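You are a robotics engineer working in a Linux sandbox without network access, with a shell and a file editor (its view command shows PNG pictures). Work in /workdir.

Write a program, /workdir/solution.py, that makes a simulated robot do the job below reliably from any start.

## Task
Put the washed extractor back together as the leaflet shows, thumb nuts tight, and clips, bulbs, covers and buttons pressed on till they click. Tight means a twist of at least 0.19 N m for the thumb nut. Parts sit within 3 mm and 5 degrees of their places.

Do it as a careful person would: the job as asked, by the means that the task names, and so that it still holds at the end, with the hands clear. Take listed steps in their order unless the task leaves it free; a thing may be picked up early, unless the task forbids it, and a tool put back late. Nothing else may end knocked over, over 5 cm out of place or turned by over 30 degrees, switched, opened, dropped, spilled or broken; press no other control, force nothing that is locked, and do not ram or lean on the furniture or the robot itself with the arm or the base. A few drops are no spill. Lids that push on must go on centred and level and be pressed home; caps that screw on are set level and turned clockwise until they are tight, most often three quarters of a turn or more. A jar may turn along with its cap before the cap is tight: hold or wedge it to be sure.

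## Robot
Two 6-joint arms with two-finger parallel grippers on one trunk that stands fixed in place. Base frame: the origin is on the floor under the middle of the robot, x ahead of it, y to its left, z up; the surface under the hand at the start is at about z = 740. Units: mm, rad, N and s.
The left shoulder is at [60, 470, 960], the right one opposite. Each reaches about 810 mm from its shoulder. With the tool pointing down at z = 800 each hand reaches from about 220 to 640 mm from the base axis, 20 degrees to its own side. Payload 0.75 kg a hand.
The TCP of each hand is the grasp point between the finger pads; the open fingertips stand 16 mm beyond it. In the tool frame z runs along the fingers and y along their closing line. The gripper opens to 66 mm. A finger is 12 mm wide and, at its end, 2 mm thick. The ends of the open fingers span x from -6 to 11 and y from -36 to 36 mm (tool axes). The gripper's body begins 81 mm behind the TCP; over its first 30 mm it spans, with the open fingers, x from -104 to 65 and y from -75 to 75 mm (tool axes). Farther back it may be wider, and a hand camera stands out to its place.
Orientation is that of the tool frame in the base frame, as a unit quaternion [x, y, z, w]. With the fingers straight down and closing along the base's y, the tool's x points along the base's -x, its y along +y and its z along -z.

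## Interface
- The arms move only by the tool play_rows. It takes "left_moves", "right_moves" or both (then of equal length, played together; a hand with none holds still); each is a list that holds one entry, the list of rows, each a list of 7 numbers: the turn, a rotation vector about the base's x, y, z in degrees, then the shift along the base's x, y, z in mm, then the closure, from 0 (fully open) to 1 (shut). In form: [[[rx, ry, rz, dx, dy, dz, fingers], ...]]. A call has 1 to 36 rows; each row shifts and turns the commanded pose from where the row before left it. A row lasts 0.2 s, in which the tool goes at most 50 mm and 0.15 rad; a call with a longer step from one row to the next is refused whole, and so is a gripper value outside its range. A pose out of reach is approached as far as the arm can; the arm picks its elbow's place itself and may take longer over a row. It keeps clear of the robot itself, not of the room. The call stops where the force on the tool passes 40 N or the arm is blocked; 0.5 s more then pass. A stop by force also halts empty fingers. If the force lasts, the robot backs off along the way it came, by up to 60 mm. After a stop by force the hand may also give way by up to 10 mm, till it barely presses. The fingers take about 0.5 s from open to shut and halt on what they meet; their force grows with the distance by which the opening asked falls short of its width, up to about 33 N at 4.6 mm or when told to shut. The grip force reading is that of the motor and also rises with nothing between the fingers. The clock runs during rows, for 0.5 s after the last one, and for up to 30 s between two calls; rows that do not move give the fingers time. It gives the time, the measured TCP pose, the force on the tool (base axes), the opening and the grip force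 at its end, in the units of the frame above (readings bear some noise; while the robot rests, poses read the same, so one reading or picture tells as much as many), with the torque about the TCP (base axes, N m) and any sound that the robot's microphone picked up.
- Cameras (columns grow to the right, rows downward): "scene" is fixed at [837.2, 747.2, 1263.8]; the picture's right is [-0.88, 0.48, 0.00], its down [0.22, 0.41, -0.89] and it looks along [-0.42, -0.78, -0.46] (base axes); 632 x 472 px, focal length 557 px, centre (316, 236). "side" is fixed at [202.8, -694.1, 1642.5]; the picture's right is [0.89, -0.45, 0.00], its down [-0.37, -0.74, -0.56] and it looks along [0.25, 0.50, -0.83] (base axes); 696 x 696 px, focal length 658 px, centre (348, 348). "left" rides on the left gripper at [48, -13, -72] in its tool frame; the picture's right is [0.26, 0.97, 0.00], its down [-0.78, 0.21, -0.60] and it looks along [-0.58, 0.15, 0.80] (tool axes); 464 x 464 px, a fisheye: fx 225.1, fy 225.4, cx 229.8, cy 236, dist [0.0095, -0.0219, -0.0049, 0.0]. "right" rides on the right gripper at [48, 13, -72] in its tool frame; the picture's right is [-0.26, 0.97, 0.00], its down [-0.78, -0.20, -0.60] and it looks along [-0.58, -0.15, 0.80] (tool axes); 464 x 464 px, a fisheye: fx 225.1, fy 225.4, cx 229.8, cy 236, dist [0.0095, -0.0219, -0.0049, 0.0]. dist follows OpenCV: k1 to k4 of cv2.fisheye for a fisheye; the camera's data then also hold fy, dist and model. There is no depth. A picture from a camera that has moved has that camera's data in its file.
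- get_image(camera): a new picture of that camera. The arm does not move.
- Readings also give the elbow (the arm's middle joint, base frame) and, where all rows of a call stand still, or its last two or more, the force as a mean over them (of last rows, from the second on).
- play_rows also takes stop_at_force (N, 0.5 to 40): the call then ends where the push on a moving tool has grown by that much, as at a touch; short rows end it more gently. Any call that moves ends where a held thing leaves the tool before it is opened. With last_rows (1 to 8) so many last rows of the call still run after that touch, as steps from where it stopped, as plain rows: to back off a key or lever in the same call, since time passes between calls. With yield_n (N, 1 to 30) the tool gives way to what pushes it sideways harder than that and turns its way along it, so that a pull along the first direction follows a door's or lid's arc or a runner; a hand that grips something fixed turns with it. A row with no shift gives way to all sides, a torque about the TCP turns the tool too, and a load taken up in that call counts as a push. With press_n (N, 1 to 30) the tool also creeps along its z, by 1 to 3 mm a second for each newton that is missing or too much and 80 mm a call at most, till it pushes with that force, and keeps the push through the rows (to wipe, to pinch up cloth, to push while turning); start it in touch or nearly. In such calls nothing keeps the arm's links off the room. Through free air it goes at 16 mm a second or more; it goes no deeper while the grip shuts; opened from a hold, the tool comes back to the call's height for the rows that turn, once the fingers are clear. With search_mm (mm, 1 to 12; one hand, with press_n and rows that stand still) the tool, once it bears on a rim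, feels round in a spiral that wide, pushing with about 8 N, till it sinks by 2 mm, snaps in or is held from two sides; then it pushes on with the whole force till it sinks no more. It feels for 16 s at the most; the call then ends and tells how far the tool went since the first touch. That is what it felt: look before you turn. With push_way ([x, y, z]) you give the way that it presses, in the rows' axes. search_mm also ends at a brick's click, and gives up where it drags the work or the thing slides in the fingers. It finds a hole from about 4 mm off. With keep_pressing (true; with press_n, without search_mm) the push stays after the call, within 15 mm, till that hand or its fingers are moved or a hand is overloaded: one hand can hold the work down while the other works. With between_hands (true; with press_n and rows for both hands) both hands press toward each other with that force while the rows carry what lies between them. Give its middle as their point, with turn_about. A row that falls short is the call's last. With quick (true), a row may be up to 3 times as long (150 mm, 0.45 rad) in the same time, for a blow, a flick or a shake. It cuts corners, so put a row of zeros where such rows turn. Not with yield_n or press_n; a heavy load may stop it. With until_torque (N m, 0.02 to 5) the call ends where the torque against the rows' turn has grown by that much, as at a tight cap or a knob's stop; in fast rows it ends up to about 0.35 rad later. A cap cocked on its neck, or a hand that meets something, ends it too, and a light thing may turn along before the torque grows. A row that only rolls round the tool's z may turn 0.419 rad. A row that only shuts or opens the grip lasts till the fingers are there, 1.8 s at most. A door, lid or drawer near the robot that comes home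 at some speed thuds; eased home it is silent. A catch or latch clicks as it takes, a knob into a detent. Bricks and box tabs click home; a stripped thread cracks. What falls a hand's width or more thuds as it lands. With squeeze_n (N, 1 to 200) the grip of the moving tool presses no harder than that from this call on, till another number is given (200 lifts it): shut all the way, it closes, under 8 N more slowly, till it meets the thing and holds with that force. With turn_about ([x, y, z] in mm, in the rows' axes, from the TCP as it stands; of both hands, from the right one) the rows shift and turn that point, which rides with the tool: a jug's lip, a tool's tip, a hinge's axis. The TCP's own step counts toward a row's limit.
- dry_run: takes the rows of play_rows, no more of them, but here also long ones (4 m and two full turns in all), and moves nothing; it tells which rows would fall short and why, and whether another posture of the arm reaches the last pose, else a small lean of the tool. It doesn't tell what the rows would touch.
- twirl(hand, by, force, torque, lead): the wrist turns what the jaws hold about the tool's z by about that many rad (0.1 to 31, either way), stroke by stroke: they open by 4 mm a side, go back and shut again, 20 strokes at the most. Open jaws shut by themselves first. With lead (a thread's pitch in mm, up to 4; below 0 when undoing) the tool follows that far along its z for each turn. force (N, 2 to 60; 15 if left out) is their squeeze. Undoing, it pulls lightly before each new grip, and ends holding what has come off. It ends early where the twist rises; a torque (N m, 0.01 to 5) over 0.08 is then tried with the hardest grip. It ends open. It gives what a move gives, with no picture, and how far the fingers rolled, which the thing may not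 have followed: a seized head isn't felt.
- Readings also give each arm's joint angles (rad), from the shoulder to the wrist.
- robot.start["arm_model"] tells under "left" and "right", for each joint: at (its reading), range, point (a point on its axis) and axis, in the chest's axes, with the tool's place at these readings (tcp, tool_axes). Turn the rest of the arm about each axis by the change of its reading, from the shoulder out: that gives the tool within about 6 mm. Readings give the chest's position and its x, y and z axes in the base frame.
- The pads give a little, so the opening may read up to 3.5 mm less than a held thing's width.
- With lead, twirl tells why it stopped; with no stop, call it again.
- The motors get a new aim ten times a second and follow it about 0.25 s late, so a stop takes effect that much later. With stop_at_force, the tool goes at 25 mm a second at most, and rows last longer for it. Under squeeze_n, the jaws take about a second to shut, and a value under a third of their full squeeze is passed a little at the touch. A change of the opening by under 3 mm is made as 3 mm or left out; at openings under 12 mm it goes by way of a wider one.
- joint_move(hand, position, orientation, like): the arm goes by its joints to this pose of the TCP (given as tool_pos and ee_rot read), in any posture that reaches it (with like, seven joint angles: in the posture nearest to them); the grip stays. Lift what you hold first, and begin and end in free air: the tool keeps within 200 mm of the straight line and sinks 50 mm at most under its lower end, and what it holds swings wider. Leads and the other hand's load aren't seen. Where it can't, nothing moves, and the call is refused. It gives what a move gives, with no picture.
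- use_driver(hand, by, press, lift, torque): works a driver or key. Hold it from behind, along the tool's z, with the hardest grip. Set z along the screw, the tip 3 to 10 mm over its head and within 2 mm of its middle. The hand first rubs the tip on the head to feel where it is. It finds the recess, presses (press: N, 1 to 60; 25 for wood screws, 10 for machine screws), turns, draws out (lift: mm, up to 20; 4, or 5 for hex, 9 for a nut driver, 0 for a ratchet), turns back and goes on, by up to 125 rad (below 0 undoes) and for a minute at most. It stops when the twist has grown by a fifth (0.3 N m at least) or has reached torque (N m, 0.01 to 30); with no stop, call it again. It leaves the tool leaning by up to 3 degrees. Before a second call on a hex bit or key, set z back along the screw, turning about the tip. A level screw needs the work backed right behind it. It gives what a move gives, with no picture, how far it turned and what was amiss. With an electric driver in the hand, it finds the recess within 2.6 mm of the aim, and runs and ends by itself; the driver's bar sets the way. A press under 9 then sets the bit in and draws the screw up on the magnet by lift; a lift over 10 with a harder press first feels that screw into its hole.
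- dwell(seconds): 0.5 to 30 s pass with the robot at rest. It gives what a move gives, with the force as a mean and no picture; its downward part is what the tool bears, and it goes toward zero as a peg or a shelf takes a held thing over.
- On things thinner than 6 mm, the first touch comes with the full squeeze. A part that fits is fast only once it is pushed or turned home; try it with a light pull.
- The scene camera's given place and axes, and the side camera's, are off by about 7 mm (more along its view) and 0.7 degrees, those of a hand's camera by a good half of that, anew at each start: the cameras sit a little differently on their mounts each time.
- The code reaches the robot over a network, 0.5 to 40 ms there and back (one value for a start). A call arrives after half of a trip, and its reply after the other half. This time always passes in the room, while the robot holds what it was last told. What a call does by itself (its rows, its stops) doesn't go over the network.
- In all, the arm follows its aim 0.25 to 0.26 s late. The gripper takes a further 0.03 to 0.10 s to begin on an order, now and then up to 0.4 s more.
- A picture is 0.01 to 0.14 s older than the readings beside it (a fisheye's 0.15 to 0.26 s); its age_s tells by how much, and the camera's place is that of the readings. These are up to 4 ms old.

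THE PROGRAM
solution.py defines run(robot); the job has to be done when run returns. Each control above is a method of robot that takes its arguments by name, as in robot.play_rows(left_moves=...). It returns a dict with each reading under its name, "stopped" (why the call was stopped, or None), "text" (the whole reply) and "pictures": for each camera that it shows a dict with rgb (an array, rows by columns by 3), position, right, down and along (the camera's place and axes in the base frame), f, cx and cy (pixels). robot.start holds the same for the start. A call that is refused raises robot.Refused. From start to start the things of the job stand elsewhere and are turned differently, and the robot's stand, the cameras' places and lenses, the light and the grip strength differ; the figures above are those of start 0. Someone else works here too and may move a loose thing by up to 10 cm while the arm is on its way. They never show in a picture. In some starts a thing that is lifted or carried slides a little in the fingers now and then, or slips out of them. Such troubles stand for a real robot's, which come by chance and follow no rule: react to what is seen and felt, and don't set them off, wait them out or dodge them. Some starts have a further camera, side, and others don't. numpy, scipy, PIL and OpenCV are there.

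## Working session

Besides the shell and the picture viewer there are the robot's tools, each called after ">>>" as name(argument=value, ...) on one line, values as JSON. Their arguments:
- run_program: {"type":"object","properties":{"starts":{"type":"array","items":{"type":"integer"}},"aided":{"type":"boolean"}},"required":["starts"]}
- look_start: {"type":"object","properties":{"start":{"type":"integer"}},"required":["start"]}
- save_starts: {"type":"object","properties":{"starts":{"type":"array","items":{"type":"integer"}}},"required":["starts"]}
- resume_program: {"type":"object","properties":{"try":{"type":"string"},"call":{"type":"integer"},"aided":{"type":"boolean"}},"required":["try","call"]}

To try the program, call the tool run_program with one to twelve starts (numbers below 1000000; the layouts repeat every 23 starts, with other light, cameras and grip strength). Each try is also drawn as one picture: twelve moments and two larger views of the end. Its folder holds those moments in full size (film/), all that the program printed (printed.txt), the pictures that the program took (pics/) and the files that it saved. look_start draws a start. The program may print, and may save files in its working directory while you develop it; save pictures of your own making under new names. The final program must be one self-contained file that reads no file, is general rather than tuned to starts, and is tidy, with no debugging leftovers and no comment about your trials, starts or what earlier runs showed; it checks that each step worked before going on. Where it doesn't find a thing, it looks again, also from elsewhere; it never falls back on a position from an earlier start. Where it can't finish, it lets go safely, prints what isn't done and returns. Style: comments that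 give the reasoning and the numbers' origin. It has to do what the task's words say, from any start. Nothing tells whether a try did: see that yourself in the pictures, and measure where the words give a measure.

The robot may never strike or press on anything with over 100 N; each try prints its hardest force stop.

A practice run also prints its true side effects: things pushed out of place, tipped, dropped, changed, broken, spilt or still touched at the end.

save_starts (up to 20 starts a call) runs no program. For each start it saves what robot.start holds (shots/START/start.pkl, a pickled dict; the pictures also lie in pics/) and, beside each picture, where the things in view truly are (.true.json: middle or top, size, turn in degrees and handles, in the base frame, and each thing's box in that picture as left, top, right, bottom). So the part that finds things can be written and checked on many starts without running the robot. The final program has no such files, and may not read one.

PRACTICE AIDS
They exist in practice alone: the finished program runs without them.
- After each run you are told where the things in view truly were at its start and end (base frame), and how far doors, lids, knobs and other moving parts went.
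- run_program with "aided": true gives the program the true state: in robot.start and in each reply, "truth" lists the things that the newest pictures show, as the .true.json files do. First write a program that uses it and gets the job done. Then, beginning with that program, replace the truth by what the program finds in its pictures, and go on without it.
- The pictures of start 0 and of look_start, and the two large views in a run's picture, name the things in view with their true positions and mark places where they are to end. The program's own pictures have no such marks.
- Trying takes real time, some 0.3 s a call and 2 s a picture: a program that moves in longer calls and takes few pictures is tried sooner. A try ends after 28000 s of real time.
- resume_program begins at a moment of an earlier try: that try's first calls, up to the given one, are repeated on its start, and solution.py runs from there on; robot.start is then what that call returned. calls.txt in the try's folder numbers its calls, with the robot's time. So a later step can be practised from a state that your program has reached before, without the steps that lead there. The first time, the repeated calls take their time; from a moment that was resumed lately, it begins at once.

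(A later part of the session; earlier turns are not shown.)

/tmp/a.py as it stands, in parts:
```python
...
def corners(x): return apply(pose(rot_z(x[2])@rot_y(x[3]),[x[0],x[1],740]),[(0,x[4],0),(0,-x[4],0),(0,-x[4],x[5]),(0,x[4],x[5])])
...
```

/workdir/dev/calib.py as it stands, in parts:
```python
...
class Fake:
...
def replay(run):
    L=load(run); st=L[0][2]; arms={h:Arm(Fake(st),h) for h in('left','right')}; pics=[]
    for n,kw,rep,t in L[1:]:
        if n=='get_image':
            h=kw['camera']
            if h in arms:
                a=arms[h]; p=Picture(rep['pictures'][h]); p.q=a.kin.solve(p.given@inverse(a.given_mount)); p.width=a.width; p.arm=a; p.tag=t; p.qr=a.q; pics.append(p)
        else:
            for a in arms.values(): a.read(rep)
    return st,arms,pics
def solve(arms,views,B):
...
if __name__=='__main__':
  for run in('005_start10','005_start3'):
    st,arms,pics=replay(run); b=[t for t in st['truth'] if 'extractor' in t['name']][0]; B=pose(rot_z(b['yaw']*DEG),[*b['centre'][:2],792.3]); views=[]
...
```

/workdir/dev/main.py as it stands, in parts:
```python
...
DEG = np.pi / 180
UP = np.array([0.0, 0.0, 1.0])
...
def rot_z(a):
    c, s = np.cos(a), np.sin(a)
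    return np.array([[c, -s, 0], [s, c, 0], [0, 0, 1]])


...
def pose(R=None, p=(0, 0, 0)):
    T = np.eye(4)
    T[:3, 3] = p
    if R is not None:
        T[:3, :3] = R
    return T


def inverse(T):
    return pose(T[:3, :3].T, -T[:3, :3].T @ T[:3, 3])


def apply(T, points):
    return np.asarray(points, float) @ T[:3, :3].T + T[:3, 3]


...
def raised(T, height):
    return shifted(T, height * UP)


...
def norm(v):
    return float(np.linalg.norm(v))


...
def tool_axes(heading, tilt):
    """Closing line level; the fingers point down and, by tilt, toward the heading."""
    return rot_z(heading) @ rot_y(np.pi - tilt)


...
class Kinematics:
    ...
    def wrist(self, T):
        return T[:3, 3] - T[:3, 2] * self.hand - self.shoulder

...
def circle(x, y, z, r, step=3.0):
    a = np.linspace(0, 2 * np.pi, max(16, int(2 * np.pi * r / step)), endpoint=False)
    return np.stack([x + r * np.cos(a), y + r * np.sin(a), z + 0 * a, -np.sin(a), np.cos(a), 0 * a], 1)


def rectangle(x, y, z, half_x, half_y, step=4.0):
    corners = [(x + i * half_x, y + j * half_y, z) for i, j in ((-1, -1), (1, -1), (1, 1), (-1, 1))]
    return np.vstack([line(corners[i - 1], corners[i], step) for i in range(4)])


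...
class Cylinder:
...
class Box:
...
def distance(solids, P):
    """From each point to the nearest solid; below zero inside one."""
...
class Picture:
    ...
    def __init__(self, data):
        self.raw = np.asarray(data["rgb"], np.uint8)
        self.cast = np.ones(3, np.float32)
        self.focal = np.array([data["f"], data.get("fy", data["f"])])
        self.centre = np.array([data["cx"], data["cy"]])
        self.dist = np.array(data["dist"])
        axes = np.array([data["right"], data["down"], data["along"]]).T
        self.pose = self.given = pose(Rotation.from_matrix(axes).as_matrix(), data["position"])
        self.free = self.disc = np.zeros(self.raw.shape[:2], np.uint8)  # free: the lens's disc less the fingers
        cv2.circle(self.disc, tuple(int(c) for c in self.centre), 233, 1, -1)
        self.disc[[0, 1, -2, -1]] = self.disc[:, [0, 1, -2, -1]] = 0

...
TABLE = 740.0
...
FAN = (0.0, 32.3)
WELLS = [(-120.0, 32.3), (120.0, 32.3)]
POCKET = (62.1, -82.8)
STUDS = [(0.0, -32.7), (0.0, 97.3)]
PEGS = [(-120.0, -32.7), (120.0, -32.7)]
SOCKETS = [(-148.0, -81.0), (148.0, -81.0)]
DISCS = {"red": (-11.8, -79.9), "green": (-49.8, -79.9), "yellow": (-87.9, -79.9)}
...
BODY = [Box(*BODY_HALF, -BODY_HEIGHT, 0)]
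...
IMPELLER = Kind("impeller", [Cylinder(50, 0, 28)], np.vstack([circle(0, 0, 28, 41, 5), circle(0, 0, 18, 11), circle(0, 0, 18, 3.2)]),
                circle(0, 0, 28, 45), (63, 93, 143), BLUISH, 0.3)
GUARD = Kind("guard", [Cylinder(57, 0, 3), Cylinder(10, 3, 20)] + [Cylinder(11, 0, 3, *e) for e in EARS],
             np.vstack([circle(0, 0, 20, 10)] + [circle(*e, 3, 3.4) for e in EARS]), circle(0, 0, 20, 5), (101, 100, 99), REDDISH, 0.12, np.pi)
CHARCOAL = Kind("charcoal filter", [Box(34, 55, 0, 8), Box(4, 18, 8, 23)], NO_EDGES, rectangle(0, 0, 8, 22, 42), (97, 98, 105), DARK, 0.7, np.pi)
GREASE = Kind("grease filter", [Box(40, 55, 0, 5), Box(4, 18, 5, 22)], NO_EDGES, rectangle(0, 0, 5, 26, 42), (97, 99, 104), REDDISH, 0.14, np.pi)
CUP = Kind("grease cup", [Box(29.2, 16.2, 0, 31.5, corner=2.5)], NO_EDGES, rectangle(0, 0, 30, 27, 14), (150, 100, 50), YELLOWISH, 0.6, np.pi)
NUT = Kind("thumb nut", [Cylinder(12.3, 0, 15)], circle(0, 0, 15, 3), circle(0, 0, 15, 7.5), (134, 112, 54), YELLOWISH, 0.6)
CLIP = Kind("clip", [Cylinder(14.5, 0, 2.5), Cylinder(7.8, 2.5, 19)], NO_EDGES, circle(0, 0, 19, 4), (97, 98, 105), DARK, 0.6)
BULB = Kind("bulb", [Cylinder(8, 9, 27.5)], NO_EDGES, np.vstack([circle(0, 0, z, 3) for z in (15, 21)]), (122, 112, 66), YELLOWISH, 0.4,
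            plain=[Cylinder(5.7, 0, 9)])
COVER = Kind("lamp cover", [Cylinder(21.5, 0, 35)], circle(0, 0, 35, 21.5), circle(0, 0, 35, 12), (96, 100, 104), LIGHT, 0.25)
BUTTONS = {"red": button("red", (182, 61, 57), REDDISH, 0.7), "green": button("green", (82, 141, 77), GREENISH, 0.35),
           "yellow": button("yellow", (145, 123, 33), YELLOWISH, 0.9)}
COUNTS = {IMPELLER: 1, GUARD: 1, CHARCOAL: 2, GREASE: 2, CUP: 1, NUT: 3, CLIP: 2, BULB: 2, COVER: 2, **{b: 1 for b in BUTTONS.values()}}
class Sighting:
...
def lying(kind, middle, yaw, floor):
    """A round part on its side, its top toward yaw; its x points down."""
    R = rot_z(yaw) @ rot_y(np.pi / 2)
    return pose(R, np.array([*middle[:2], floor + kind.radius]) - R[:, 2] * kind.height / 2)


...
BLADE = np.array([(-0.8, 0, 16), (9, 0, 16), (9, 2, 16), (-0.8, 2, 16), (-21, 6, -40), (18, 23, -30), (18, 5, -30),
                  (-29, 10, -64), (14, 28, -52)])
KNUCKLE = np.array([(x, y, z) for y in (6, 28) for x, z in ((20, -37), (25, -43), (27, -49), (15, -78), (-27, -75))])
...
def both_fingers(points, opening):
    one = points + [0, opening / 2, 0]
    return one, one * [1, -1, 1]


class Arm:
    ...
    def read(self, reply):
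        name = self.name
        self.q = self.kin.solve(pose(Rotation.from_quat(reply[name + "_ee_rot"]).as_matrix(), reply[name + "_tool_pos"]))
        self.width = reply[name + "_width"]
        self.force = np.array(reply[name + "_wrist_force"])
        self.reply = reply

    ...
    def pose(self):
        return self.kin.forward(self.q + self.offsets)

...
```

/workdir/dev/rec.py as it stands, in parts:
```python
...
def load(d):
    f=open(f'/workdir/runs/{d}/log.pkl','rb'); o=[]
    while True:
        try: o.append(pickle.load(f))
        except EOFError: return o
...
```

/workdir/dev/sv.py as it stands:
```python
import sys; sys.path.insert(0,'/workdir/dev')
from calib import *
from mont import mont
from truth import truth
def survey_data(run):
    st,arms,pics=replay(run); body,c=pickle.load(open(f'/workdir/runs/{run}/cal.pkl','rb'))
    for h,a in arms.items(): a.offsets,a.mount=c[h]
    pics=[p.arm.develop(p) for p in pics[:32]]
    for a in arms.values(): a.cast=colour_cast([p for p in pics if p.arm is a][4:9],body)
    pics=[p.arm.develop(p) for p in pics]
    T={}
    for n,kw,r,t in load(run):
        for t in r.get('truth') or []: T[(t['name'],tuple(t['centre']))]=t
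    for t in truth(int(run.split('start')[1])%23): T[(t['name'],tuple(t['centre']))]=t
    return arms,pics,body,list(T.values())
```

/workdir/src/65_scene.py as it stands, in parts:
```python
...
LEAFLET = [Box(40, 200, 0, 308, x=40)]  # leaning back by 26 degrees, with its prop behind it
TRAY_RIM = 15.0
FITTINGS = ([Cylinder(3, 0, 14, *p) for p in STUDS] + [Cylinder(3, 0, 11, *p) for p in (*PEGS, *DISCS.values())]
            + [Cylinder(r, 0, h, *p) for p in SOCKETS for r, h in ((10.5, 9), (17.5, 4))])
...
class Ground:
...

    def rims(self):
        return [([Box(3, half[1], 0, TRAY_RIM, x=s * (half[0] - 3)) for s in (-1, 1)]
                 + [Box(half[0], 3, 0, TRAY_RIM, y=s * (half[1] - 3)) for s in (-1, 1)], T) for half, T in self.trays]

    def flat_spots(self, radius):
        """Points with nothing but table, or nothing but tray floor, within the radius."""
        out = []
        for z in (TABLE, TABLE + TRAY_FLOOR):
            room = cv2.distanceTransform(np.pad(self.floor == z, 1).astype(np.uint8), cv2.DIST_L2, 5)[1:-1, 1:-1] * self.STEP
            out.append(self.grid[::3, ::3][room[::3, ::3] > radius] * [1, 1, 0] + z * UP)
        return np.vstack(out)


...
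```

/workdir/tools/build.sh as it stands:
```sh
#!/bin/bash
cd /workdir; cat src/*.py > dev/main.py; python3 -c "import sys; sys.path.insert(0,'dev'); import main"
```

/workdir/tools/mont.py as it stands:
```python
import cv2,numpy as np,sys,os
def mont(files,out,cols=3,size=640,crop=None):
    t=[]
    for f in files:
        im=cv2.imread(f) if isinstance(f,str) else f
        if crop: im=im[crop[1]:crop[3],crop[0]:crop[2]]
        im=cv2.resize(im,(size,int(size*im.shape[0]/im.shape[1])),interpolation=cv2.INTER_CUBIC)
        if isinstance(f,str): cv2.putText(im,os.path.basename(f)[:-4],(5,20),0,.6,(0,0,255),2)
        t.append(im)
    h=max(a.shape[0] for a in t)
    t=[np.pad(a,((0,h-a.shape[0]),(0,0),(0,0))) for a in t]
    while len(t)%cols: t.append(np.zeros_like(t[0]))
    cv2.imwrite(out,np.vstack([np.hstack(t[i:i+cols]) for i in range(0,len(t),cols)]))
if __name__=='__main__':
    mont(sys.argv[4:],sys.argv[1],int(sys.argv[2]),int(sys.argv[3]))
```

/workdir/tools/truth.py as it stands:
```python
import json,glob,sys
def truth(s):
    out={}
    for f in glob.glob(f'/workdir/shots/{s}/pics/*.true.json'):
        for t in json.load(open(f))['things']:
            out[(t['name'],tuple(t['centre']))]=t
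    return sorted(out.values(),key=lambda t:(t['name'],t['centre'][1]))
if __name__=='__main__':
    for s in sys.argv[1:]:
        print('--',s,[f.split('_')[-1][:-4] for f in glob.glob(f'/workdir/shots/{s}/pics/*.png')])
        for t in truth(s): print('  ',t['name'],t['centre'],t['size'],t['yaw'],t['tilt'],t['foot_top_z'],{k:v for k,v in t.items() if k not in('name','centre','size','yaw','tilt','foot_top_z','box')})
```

```bash
cd /workdir; cat > src/70_plan.py <<'E'
# ----------------------------------------------------------------------------------------------
# Planning: which arm takes a part, how the hand leans and faces, and where it is handed on
# ----------------------------------------------------------------------------------------------

PAD = np.array([4.0, 0.0, 12.0])  # the point of the tool that is brought onto a part's axis
TILTS = (0, 8, 15, 21, 27, 32, 36, 40, 44, 48, 52, 57, 62, -10, -20)
ALL_ROUND = range(0, 360, 15)
# How a standing part is gripped: the lowest fingertip's height over its foot, and the width
# between the pads for each heading of the hand in the part's frame.
TAB = {90: 8, 270: 8, 0: 36, 180: 36}
GRIPS = {kind: (tip, width if isinstance(width, dict) else dict.fromkeys(ALL_ROUND, width)) for kind, tip, width in (
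    (IMPELLER, 6, 22), (GUARD, 6, 20), (CHARCOAL, 10.5, TAB), (GREASE, 8, TAB), (CUP, 21, {0: 33, 180: 33}), (NUT, 3, 24.6),
    (CLIP, 5.5, 15.6), (BULB, 14, 16), (COVER, 15, 43), *((b, 4, 20) for b in BUTTONS.values()))}
HOLLOWS = {IMPELLER: [Cylinder(41, 3, 99)]}


def edge_points(corners, pairs, step):
    return np.vstack([np.linspace(corners[a], corners[b], int(norm(corners[a] - corners[b]) / step) + 2) for a, b in pairs])


def box_points(low, high, step):
    axes = [np.linspace(a, b, int((b - a) / step) + 2) for a, b in zip(low, high)]
    return np.stack(np.meshgrid(*axes), -1).reshape(-1, 3)


FINGER_POINTS = np.vstack([edge_points(BLADE, ((0, 1), (2, 3), (0, 4), (1, 6), (2, 5), (3, 7), (5, 8)), 6), KNUCKLE])
HAND_POINTS = np.vstack([box_points((-104, -75, -111), (65, 75, -81), 18), box_points((40, -28, -80), (58, 28, -64), 14)])


def hand_cloud(opening):
    """Points on the gripper, and the room that each should have: more the farther it is from the tips."""
    points = np.vstack([*both_fingers(FINGER_POINTS, opening), HAND_POINTS])
    return points, 1.5 + 0.04 * np.linalg.norm(points - [4, 0, 16], axis=1).clip(0, 100) * (points[:, 2] < 8)


def is_lying(T):
    return abs(T[2, 2]) < 0.5


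@functools.cache
def grasp(kind, heading, tilt):
    """The tool's pose in the frame of a standing part."""
    R = tool_axes(heading * DEG, tilt * DEG)
    drop = -((BLADE[:2] - PAD) @ R[2]).min()
    return pose(R, (GRIPS[kind][0] + drop if kind is not BULB else 19.5) * UP - R @ PAD)


def holds(kind, T):
    """Every way to grip a part at T: the tool's pose, the width, and a key that is the same for
    two of them if the part sits alike in the fingers."""
    if is_lying(T):  # the fingers' plane holds its axis, so it can be swung upright
        middle, axis = apply(T, (0, 0, 19.5 if kind is BULB else kind.height / 2)), np.arctan2(T[1, 2], T[0, 2])
        width = 2 * kind.radius
        for key in (*TILTS, -44, -48, -52, -57):
            R = tool_axes(axis, (key - 90) * DEG) if key >= 0 else tool_axes(axis + np.pi, (key + 90) * DEG)
            yield key, pose(R, middle - R @ PAD), width
        return
    for heading, width in GRIPS[kind][1].items():
        for tilt in TILTS + (-44, -48, -52, -57) * (kind is BULB):
            yield (tilt, heading % 180) if kind.period else tilt, T @ grasp(kind, heading, tilt), width


class Move:
    """One arm takes a part at one tool pose and sets it down at another, on its goal or on the way."""

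    def __init__(self, arm, pick, place, width, goal, cost):
        self.arm, self.pick, self.place, self.width, self.goal, self.cost = arm, pick, place, width, goal, cost


class Scene:
    """All that is known to stand on the table. Fitted parts have their poses in the body's frame."""

    def __init__(self, body, leaflet, ground):
        self.body, self.leaflet, self.ground = body, leaflet, ground
        self.loose, self.fitted = [], []

    def parts(self, skip=None):
        return ([(p.kind, p.pose) for p in self.loose if p is not skip]
                + [(p.kind, self.body @ p.pose) for p in self.fitted if p is not skip])

    def things(self, skip=None):
        """What can hide something from a camera."""
        return [(BODY, self.body), (LEAFLET, self.leaflet)] + [(kind.solids, T) for kind, T in self.parts(skip)]

    def obstacles(self, skip=None, more=()):
        """Solids, the hollows in them, the inverse of their pose, their radius and their top."""
        out = [(BODY, HOLES, self.body, 215, 0), (FITTINGS, [], self.body, 215, 14), (LEAFLET, [], self.leaflet, 400, 300)]
        out += [(solids, [], T, 215, TRAY_RIM) for solids, T in self.ground.solids()]
        out += [(kind.solids, HOLLOWS.get(kind, []), T, kind.radius + kind.height * is_lying(T), kind.height) for kind, T in (*self.parts(skip), *more)]
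        return [(solids, hollows, inverse(T), T[:3, 3], radius, top + 10 * is_lying(T)) for solids, hollows, T, radius, top in out]


def room(obstacles, P, wanted, cap=8.0):
    """How much more room than wanted the tightest of the points has, up to a cap."""
    least = min(cap, (P[:, 2] - TABLE).min() - 1.5 + cap / 2 if (P[:, 2] - TABLE - wanted).min() > 0 else -1)
    for solids, hollows, back, origin, radius, top in obstacles:
        near = (P[:, 2] - wanted - cap < origin[2] + top) & (np.abs(P[:, :2] - origin[:2]).max(1) - wanted - cap < radius)
        if near.any():
            inside = apply(back, P[near])
            d = distance(solids, inside)
            least = min(least, ((np.maximum(d, -distance(hollows, inside)) if hollows else d) - wanted[near]).min())
            if least < 0:
                break
    return least


def strain(arm, T):
    """What a tool pose costs by the arm's posture, also 25 mm higher; None if it can't be taken."""
    if norm(arm.kin.wrist(raised(T, 25))) > arm.kin.upper + arm.kin.fore - 12:
        return None
    spare = min(arm.kin.spare(T), arm.kin.spare(raised(T, 25)))
    if spare < 0:
        return None
    q = arm.kin.solve(T)
    return (np.arccos(min(-T[2, 2], 1)) / DEG + 0.6 * max(0, 30 - spare) + 0.04 * abs(q[5]) / DEG + 0.05 * abs(q[3]) / DEG
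            + 0.5 * max(0, 28 - q[4] / DEG))


def tightness(obstacles, T, width):
    """What a tool pose costs by what stands round it and over it; None if the hand doesn't fit."""
    points, wanted = hand_cloud(width + 12)
    least = room(obstacles, apply(T, points), wanted)
    if least >= 0:
        least = min(least, room(obstacles, apply(raised(T, 30), points), wanted))
    return None if least < 0 else 3 * (8 - least)


class Options:
    """An arm's ways to grip a part at one pose, by key. The costly check for room is made on demand."""

    def __init__(self, arm, kind, T, obstacles):
        self.obstacles, self.by_key, self.checked = obstacles, {}, {}
        for key, tool, width in holds(kind, T):
            cost = strain(arm, tool)
            if cost is not None:  # a tab's ends give a poor hold on its turn
                self.by_key.setdefault(key, []).append((cost + 12 * (width == TAB[0]), tool, width))
        for ways in self.by_key.values():
            ways.sort(key=lambda way: way[0])

    def best(self, key):
        if key not in self.checked:
            best = (np.inf, None, None)
            for cost, tool, width in self.by_key[key]:
                if cost >= best[0]:
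                    break
                more = tightness(self.obstacles, tool, width)
                if more is not None and cost + more < best[0]:
                    best = (cost + more, tool, width)
            self.checked[key] = best
        return self.checked[key]


def match(arm, picks, places, goal):
    """The cheapest move with the same hold at both ends, or None."""
    best = None
    for bound, key in sorted(((ways[0][0] + places.by_key[key][0][0], key) for key, ways in picks.by_key.items() if key in places.by_key),
                             key=lambda pair: pair[0]):
        if best and bound >= best.cost:
            break
        if picks.best(key)[1] is not None and places.best(key)[1] is not None:
            (a, pick, width), (b, place, _) = picks.best(key), places.best(key)
            if not best or a + b < best.cost:
                best = Move(arm, pick, place, width, goal, a + b)
    return best


class Planner:
    def __init__(self, scene, arms, part, goal):
        self.scene, self.arms, self.part, self.kind, self.goal = scene, arms, part, part.kind, goal
        self.picks = {arm: Options(arm, self.kind, part.pose, scene.obstacles()) for arm in arms}
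        self.places = {arm: self.options_at(arm, goal) for arm in arms}

    def options_at(self, arm, T):
        return Options(arm, self.kind, T, self.scene.obstacles(self.part, [(self.kind, T)]))

    def direct(self):
        moves = [match(arm, self.picks[arm], self.places[arm], self.goal) for arm in self.arms]
        return min(filter(None, moves), key=lambda move: move.cost, default=None)

    def resting_places(self):
        """Poses in which the part can wait on the table or a tray, the likeliest to serve first."""
        kind, obstacles, out = self.kind, self.scene.obstacles(self.part), []
        takers = [arm for arm in self.arms if self.places[arm].by_key]
        givers = [arm for arm in self.arms if self.picks[arm].by_key]
        if not takers or not givers:
            return []
        spots = self.scene.ground.flat_spots(0.6 * kind.radius + 8)
        far = sum(np.min([np.maximum(np.hypot(*(spots - arm.kin.shoulder)[:, :2].T), 520) for arm in arms], 0) ** 3 for arms in (givers, takers))
        outline = kind.rims[::2, :3]
        for spot in spots[np.argsort(far + 2e4 * np.hypot(*(spots - self.goal[:3, 3])[:, :2].T))[:900]]:
            if any(norm(spot[:2] - T[:2, 3]) < 22 for T in out):
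                continue
            for yaw in range(0, 360 if kind is BULB else 180 if kind.period else 1, 30 if kind is BULB else 15):
                T = lying(kind, spot, yaw * DEG, spot[2]) if kind is BULB else pose(rot_z(yaw * DEG), spot)
                P = apply(T, outline)
                P[:, 2] = np.maximum(P[:, 2], spot[2] + 7)
                if room(obstacles, P, np.full(len(P), 6.0), 0) >= 0 and distance(BODY, apply(inverse(self.scene.body), P)).min() > 6:
                    out.append(T)
            if len(out) > 150:
                break
        return out

    def relayed(self):
        """The first of two moves by way of a resting place, or None."""
        best, served = None, 0
        for T in self.resting_places():
            there = {arm: self.options_at(arm, T) for arm in self.arms}
            first, second = (min(filter(None, moves), key=lambda move: move.cost, default=None) for moves in (
                [match(arm, self.picks[arm], there[arm], T) for arm in self.arms],
                [match(arm, there[arm], self.places[arm], self.goal) for arm in self.arms]))
            if first and second:
                first.cost += second.cost
                best, served = first if not best or first.cost < best.cost else best, served + 1
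                if served > 12:
                    break
        return best


E
python3 - <<'E'
s=open('/workdir/src/65_scene.py').read()
a=s.index('    def rims(self):'); b=s.index('    def flat_spots')
s=s[:a]+'''    def solids(self):
        """The trays' rims and floors."""
        return [([Box(4, half[1], 0, TRAY_RIM, x=s * (half[0] - 4)) for s in (-1, 1)]
                 + [Box(half[0], 4, 0, TRAY_RIM, y=s * (half[1] - 4)) for s in (-1, 1)], T) for half, T in self.trays]

'''+s[b:]
s=s.replace("FITTINGS = (","HOLES = [Cylinder(54.4, -39, 99, *FAN), Box(31.8, 18.9, -20, 99, *POCKET)] + [Box(36, 57, -33, 99, *well) for well in WELLS]\nFITTINGS = (")
open('/workdir/src/65_scene.py','w').write(s)
E
cat > src/75_steps.py <<'E'
# ----------------------------------------------------------------------------------------------
# The leaflet's steps
# ----------------------------------------------------------------------------------------------

class Seat:
    """Where a part belongs in the body's frame, and the height at which its foot meets what guides it."""

    def __init__(self, kind, place, z, mouth):
        self.kind, self.pose, self.mouth = kind, pose(p=(*place, z)), mouth


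STEPS = [[Seat(IMPELLER, FAN, -39, 0)], [Seat(NUT, FAN, -21, -6)], [Seat(GUARD, FAN, 0, 14)], [Seat(NUT, p, 3, 14) for p in STUDS],
         [Seat(CHARCOAL, p, -33, 0) for p in WELLS], [Seat(GREASE, p, -5, 0) for p in WELLS], [Seat(CLIP, p, 0, 11) for p in PEGS],
         [Seat(BULB, p, 1, 9) for p in SOCKETS], [Seat(COVER, p, 0, 30) for p in SOCKETS], [Seat(CUP, POCKET, -20, 0)],
         *([Seat(BUTTONS[colour], p, 0, 11)] for colour, p in DISCS.items())]


E
tools/build.sh; cat > dev/plan.py <<'E'
import sys; sys.path.insert(0,'/workdir/dev')
from calib import *
from truth import truth
import itertools
K={k.name:k for k in COUNTS}
def scene_of(n):
    run=f'007_start{n}'; L=open(f'/workdir/runs/{run}/log.pkl','rb'); st=pickle.load(L)[2]
    arms=[Arm(Fake(st),h) for h in('left','right')]
    body,leaf,g,parts=pickle.load(open(f'/workdir/runs/{run}/scene.pkl','rb'))
    sc=Scene(body,leaf,g); sc.loose=[Sighting(K[n],T,1) for n,T in parts]
    return arms,sc
def d(m):
    f=lambda T:f"{np.arcsin(-T[2,0])/DEG:.0f}"
    return f"{m.arm.name[0]}{f(m.pick)}"+(f"/{f(m.place)}" if f(m.pick)!=f(m.place) else '')+f":{m.cost:.0f}"
if __name__=='__main__':
  for n in sys.argv[1:]:
    arms,sc=scene_of(n); t=time.time(); out=[]
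    for step in STEPS:
        seats=list(step)
        while seats:
            kind=seats[0].kind; parts=[p for p in sc.loose if p.kind is kind]
            if not parts: out.append(kind.name[:5]+' NONE'); break
            P={(p,s):Planner(sc,arms,p,sc.body@s.pose) for p in parts for s in seats}; M={k:v.direct() for k,v in P.items()}
            c=lambda k:M[k].cost if M[k] else 250+.1*norm(k[0].pose[:3,3]-P[k].goal[:3,3])
            pairs=min((list(zip(ps,seats)) for ps in itertools.permutations(parts,min(len(seats),len(parts)))),key=lambda ps:sum(map(c,ps)))
            p,s=min(pairs,key=c); m=M[p,s]; txt=kind.name[:5]+' '
            if not m:
                t1=time.time(); m=P[p,s].relayed()
                if m: 
                    txt+=d(m)+f'>{m.goal[:2,3].round().astype(int).tolist()}({time.time()-t1:.0f}s)'; p.pose=m.goal; m=Planner(sc,arms,p,sc.body@s.pose).direct()
            out.append(txt+(d(m) if m else f'FAIL{p.pose[:2,3].round()} {[len(P[p,s].picks[a].by_key) for a in arms]}{[len(P[p,s].places[a].by_key) for a in arms]}'))
            sc.loose.remove(p); sc.fitted.append(Sighting(kind,s.pose,1)); seats.remove(s)
    print(n,sc.body[:2,3].round(),f'{time.time()-t:.0f}s',' | '.join(out),flush=True)
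E
(python3 dev/det.py 007_start{0,1,2,3,4,5} & python3 dev/det.py 007_start{6,7,8,9,10,11}; wait) | cut -c1-200; (python3 dev/plan.py 0 1 2 & python3 dev/plan.py 3 4 5; wait)
```

```text
007_start0 19 miss [] low [] [[178.0, 122.0], [122.0, 176.0]] 0.3 0.2 15.1s
007_start1 19 miss [] low [('green button', 0.5)] [[122.0, 174.0], [134.0, 176.0]] 0.3 0.2 14.0s
007_start2 19 miss [] low [] [[176.0, 120.0], [122.0, 174.0]] 0.3 0.2 14.8s
007_start3 19 miss [] low [] [[122.0, 176.0], [122.0, 176.0]] 0.3 0.3 14.1s
007_start4 19 miss [] low [] [[124.0, 176.0], [123.0, 176.0]] 0.3 0.2 15.2s
007_start5 19 miss [] low [] [[122.0, 176.0], [123.0, 178.0]] 0.3 0.2 15.4s
007_start6 18 miss [('lamp cover', [444.0, 432.0])] low [('charcoal filter', 0.54), ('bulb', 0.51)] [[128.0, 176.0], [129.0, 176.0]] 0.4 0.3 14.9s
007_start7 19 miss [('plug-in bulb', [724.0, 275.0])] low [] [[122.0, 178.0], [124.0, 176.0]] 0.3 0.2 14.0s
007_start8 18 miss [('grease cup', [519.0, 465.0])] low [] [[122.0, 176.0], [122.0, 174.0]] 0.3 0.2 14.2s
007_start9 19 miss [] low [] [[122.0, 174.0], [174.0, 122.0]] 0.3 0.2 14.8s
007_start10 19 miss [] low [] [[122.0, 174.0], [176.0, 122.0]] 0.3 0.2 15.7s
007_start11 19 miss [] low [('bulb', 0.53)] [[176.0, 120.0], [176.0, 122.0]] 0.3 0.2 14.9s
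3 [468. -76.] 28s impel FAIL[356. 301.] [15, 0][4, 14] | thumb r8:39 | guard r-0/0:62 | thumb r-20:81 | thumb l-20:94 | charc r-0/0:44 | charc l15:85 | greas r0:40 | greas l15:84 | clip r-0/0:39 | clip l0:47 | bulb l33/-57:120 | bulb r-33/57:122 | lamp  l0:22 | lamp  r-0/0:22 | greas FAIL[465. 313.] [15, 0][6, 15] | red b l-10:73 | green l8:53 | yello l0:33
0 [ 485. -143.] 30s impel l0:81>[300, -4](9s)r0:41 | thumb r-0/0:24 | guard r0:45 | thumb r-0/0:23 | thumb l0:82>[300, -28](4s)r-10:61 | charc r0:43 | charc l0:160>[312, -4](4s)r27:116 | greas r-0/0:40 | greas l44:172 | clip r0:43 | clip l-20:86 | bulb r-38/52:123 | bulb FAIL[502. 376.] [0, 0][19, 19] | lamp  r-0/0:22 | lamp  l-0/0:38 | greas FAIL[469. 266.] [15, 0][0, 15] | red b r-0/0:27 | green r0:27 | yello l15:69
4 [464.   8.] 13s impel l-20:86 | thumb l-20:68 | guard r-20:95 | thumb r8:59 | thumb l32:101 | charc l0:44 | charc r0:48 | greas l0:41 | greas r-0/0:46 | clip r0:39 | clip l-0/0:40 | bulb FAIL[285. -35.] [0, 0][12, 19] | bulb FAIL[598.  38.] [0, 0][19, 11] | lamp  r-0/0:21 | lamp  l-0/0:25 | greas FAIL[710. 426.] [9, 0][13, 15] | red b l0:27 | green l0:28 | yello l0:27
1 [457.  14.] 13s impel l15:83 | thumb l15:63 | guard r-20:95 | thumb r15:59 | thumb r32:113 | charc l-0/0:44 | charc r-0/0:61 | greas l0:41 | greas r-0/0:43 | clip r-0/0:39 | clip l0:40 | bulb l-38/52:129 | bulb FAIL[616. 167.] [0, 0][19, 10] | lamp  l0:21 | lamp  r-0/0:21 | greas FAIL[462. 412.] [15, 0][14, 15] | red b l0:28 | green l-20:83 | yello l0:27
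2 [518. -52.] 20s impel l15:172>[348, -88](11s)r-20:90 | thumb r-20:72 | guard r-20:92 | thumb l27:102 | thumb r32:116 | charc r8:61 | charc l21:99 | greas r-0/0:51 | greas l21:98 | clip r-0/0:39 | clip l8:57 | bulb r33/-57:122 | bulb FAIL[485. 186.] [0, 0][19, 12] | lamp  r-0/0:23 | lamp  l-0/0:24 | greas FAIL[557. 445.] [15, 0][4, 15] | red b l15:72 | green l-10:58 | yello l0:39
5 [464. -89.] 54s impel FAIL[360. 294.] [15, 0][1, 15] | thumb r0:35 | guard r0:56 | thumb r-20:74 | thumb l27:100 | charc r0:44 | charc l15:89 | greas r0:42 | greas l15:88 | clip r-0/0:39 | clip FAIL[ 640. -177.] [0, 10][15, 13] | bulb r-38/52:125 | bulb FAIL[311. -71.] [0, 0][19, 17] | lamp  r0:22 | lamp  l-0/0:23 | greas FAIL[382. 419.] [4, 0][5, 15] | red b l-20:77 | green l-10:57 | yello l-0/0:38
```

```bash
cd /workdir; cat > /tmp/side.py <<'E'
import sys; sys.path.insert(0,'/workdir/dev')
from calib import *
from mont import mont
run='005_start10'
L=load(run); print([(i,n,kw.get('camera'),t) for i,(n,kw,r,t) in enumerate(L) if t in('side','big') and n=='get_image'])
st,arms,pics=replay(run); body,c=pickle.load(open(f'/workdir/runs/{run}/cal.pkl','rb'))
ims=[p.raw[...,::-1].copy() for p in pics if p.tag=='side']
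mont(ims[:6],'v/m1.png',3,464)
E
python3 /tmp/side.py
```

```text
[(41, 'get_image', 'side', 'side'), (42, 'get_image', 'scene', 'side'), (44, 'get_image', 'side', 'side'), (45, 'get_image', 'scene', 'side'), (47, 'get_image', 'side', 'side'), (48, 'get_image', 'scene', 'side'), (50, 'get_image', 'side', 'side'), (51, 'get_image', 'scene', 'side'), (53, 'get_image', 'side', 'side'), (54, 'get_image', 'scene', 'side'), (186, 'get_image', 'side', 'side'), (187, 'get_image', 'scene', 'side'), (189, 'get_image', 'side', 'side'), (190, 'get_image', 'scene', 'side'), (192, 'get_image', 'side', 'side'), (193, 'get_image', 'scene', 'side'), (195, 'get_image', 'side', 'side'), (196, 'get_image', 'scene', 'side'), (198, 'get_image', 'side', 'side'), (199, 'get_image', 'scene', 'side')]Traceback (most recent call last):
  File "/tmp/side.py", line 8, in <module>
    mont(ims[:6],'v/m1.png',3,464)
    ~~~~^^^^^^^^^^^^^^^^^^^^^^^^^^
  File "/workdir/tools/mont.py", line 10, in mont
    h=max(a.shape[0] for a in t)
ValueError: max() iterable argument is empty
```

View /workdir/v/m1.png

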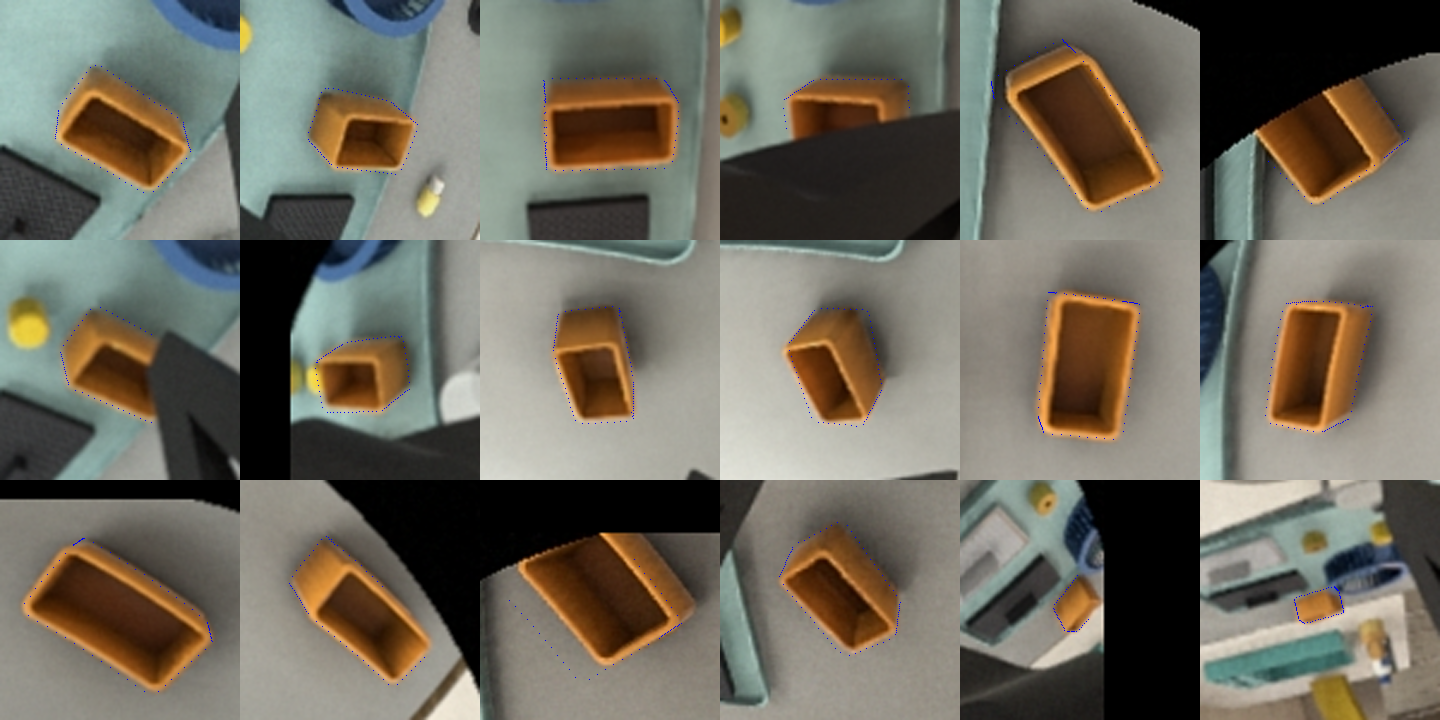

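```bash
cd /workdir; cat > /tmp/side.py <<'E'
import sys; sys.path.insert(0,'/workdir/dev')
from calib import *
from mont import mont
run='005_start10'
L=load(run); st=L[0][2]; arms={h:Arm(Fake(st),h) for h in('left','right')}; body,c=pickle.load(open(f'/workdir/runs/{run}/cal.pkl','rb'))
for h,a in arms.items(): a.offsets,a.mount=c[h]
ims=[]
for i,(n,kw,r,t) in enumerate(L[1:],1):
    if n!='get_image':
        for a in arms.values(): a.read(r)
    elif t=='side' and i<60:
        d=r['pictures'][kw['camera']]; a=arms['left' if 'left_moves' in L[40][1] else 'right']; T=a.pose; R=np.array([d['right'],d['down'],d['along']])
        def px(P):
            Q=(apply(T,P)-d['position'])@R.T; return Q[:,:2]/Q[:,2:]*d['f']+[d['cx'],d['cy']]
        u=px(np.array([[-15,0,-65.]]))[0].astype(int); s=int(130*d['f']/norm(T[:3,3]-d['position']))
        im=np.pad(np.asarray(d['rgb'],np.uint8),((s,s),(s,s),(0,0)))[u[1]:u[1]+2*s,u[0]:u[0]+2*s,::-1]
        if im.shape[:2]!=(2*s,2*s): continue
        im=cv2.resize((255*(im/255.)**.5).astype(np.uint8),(400,400),interpolation=cv2.INTER_CUBIC); k=200/s
        for P,col in((rectangle(-19.5,0,-81,84.5,75,6)[:,:3],(0,0,255)),(np.vstack(both_fingers(FINGER_POINTS,a.width)),(0,255,0)),(a.mount[None,:3,3],(255,0,255))):
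            for q in px(P): cv2.circle(im,tuple(((q-u+s+.5)*k).astype(int)),1 if len(P)>1 else 3,col,-1)
        e=apply(inverse(T),d['position']); cv2.putText(im,str((e/norm(e)).round(2)),(5,15),0,.5,(255,0,0),1); ims.append(im)
mont(ims[:8],'v/m1.png',4,400)
E
python3 /tmp/side.py
```

```text
(no output)
```

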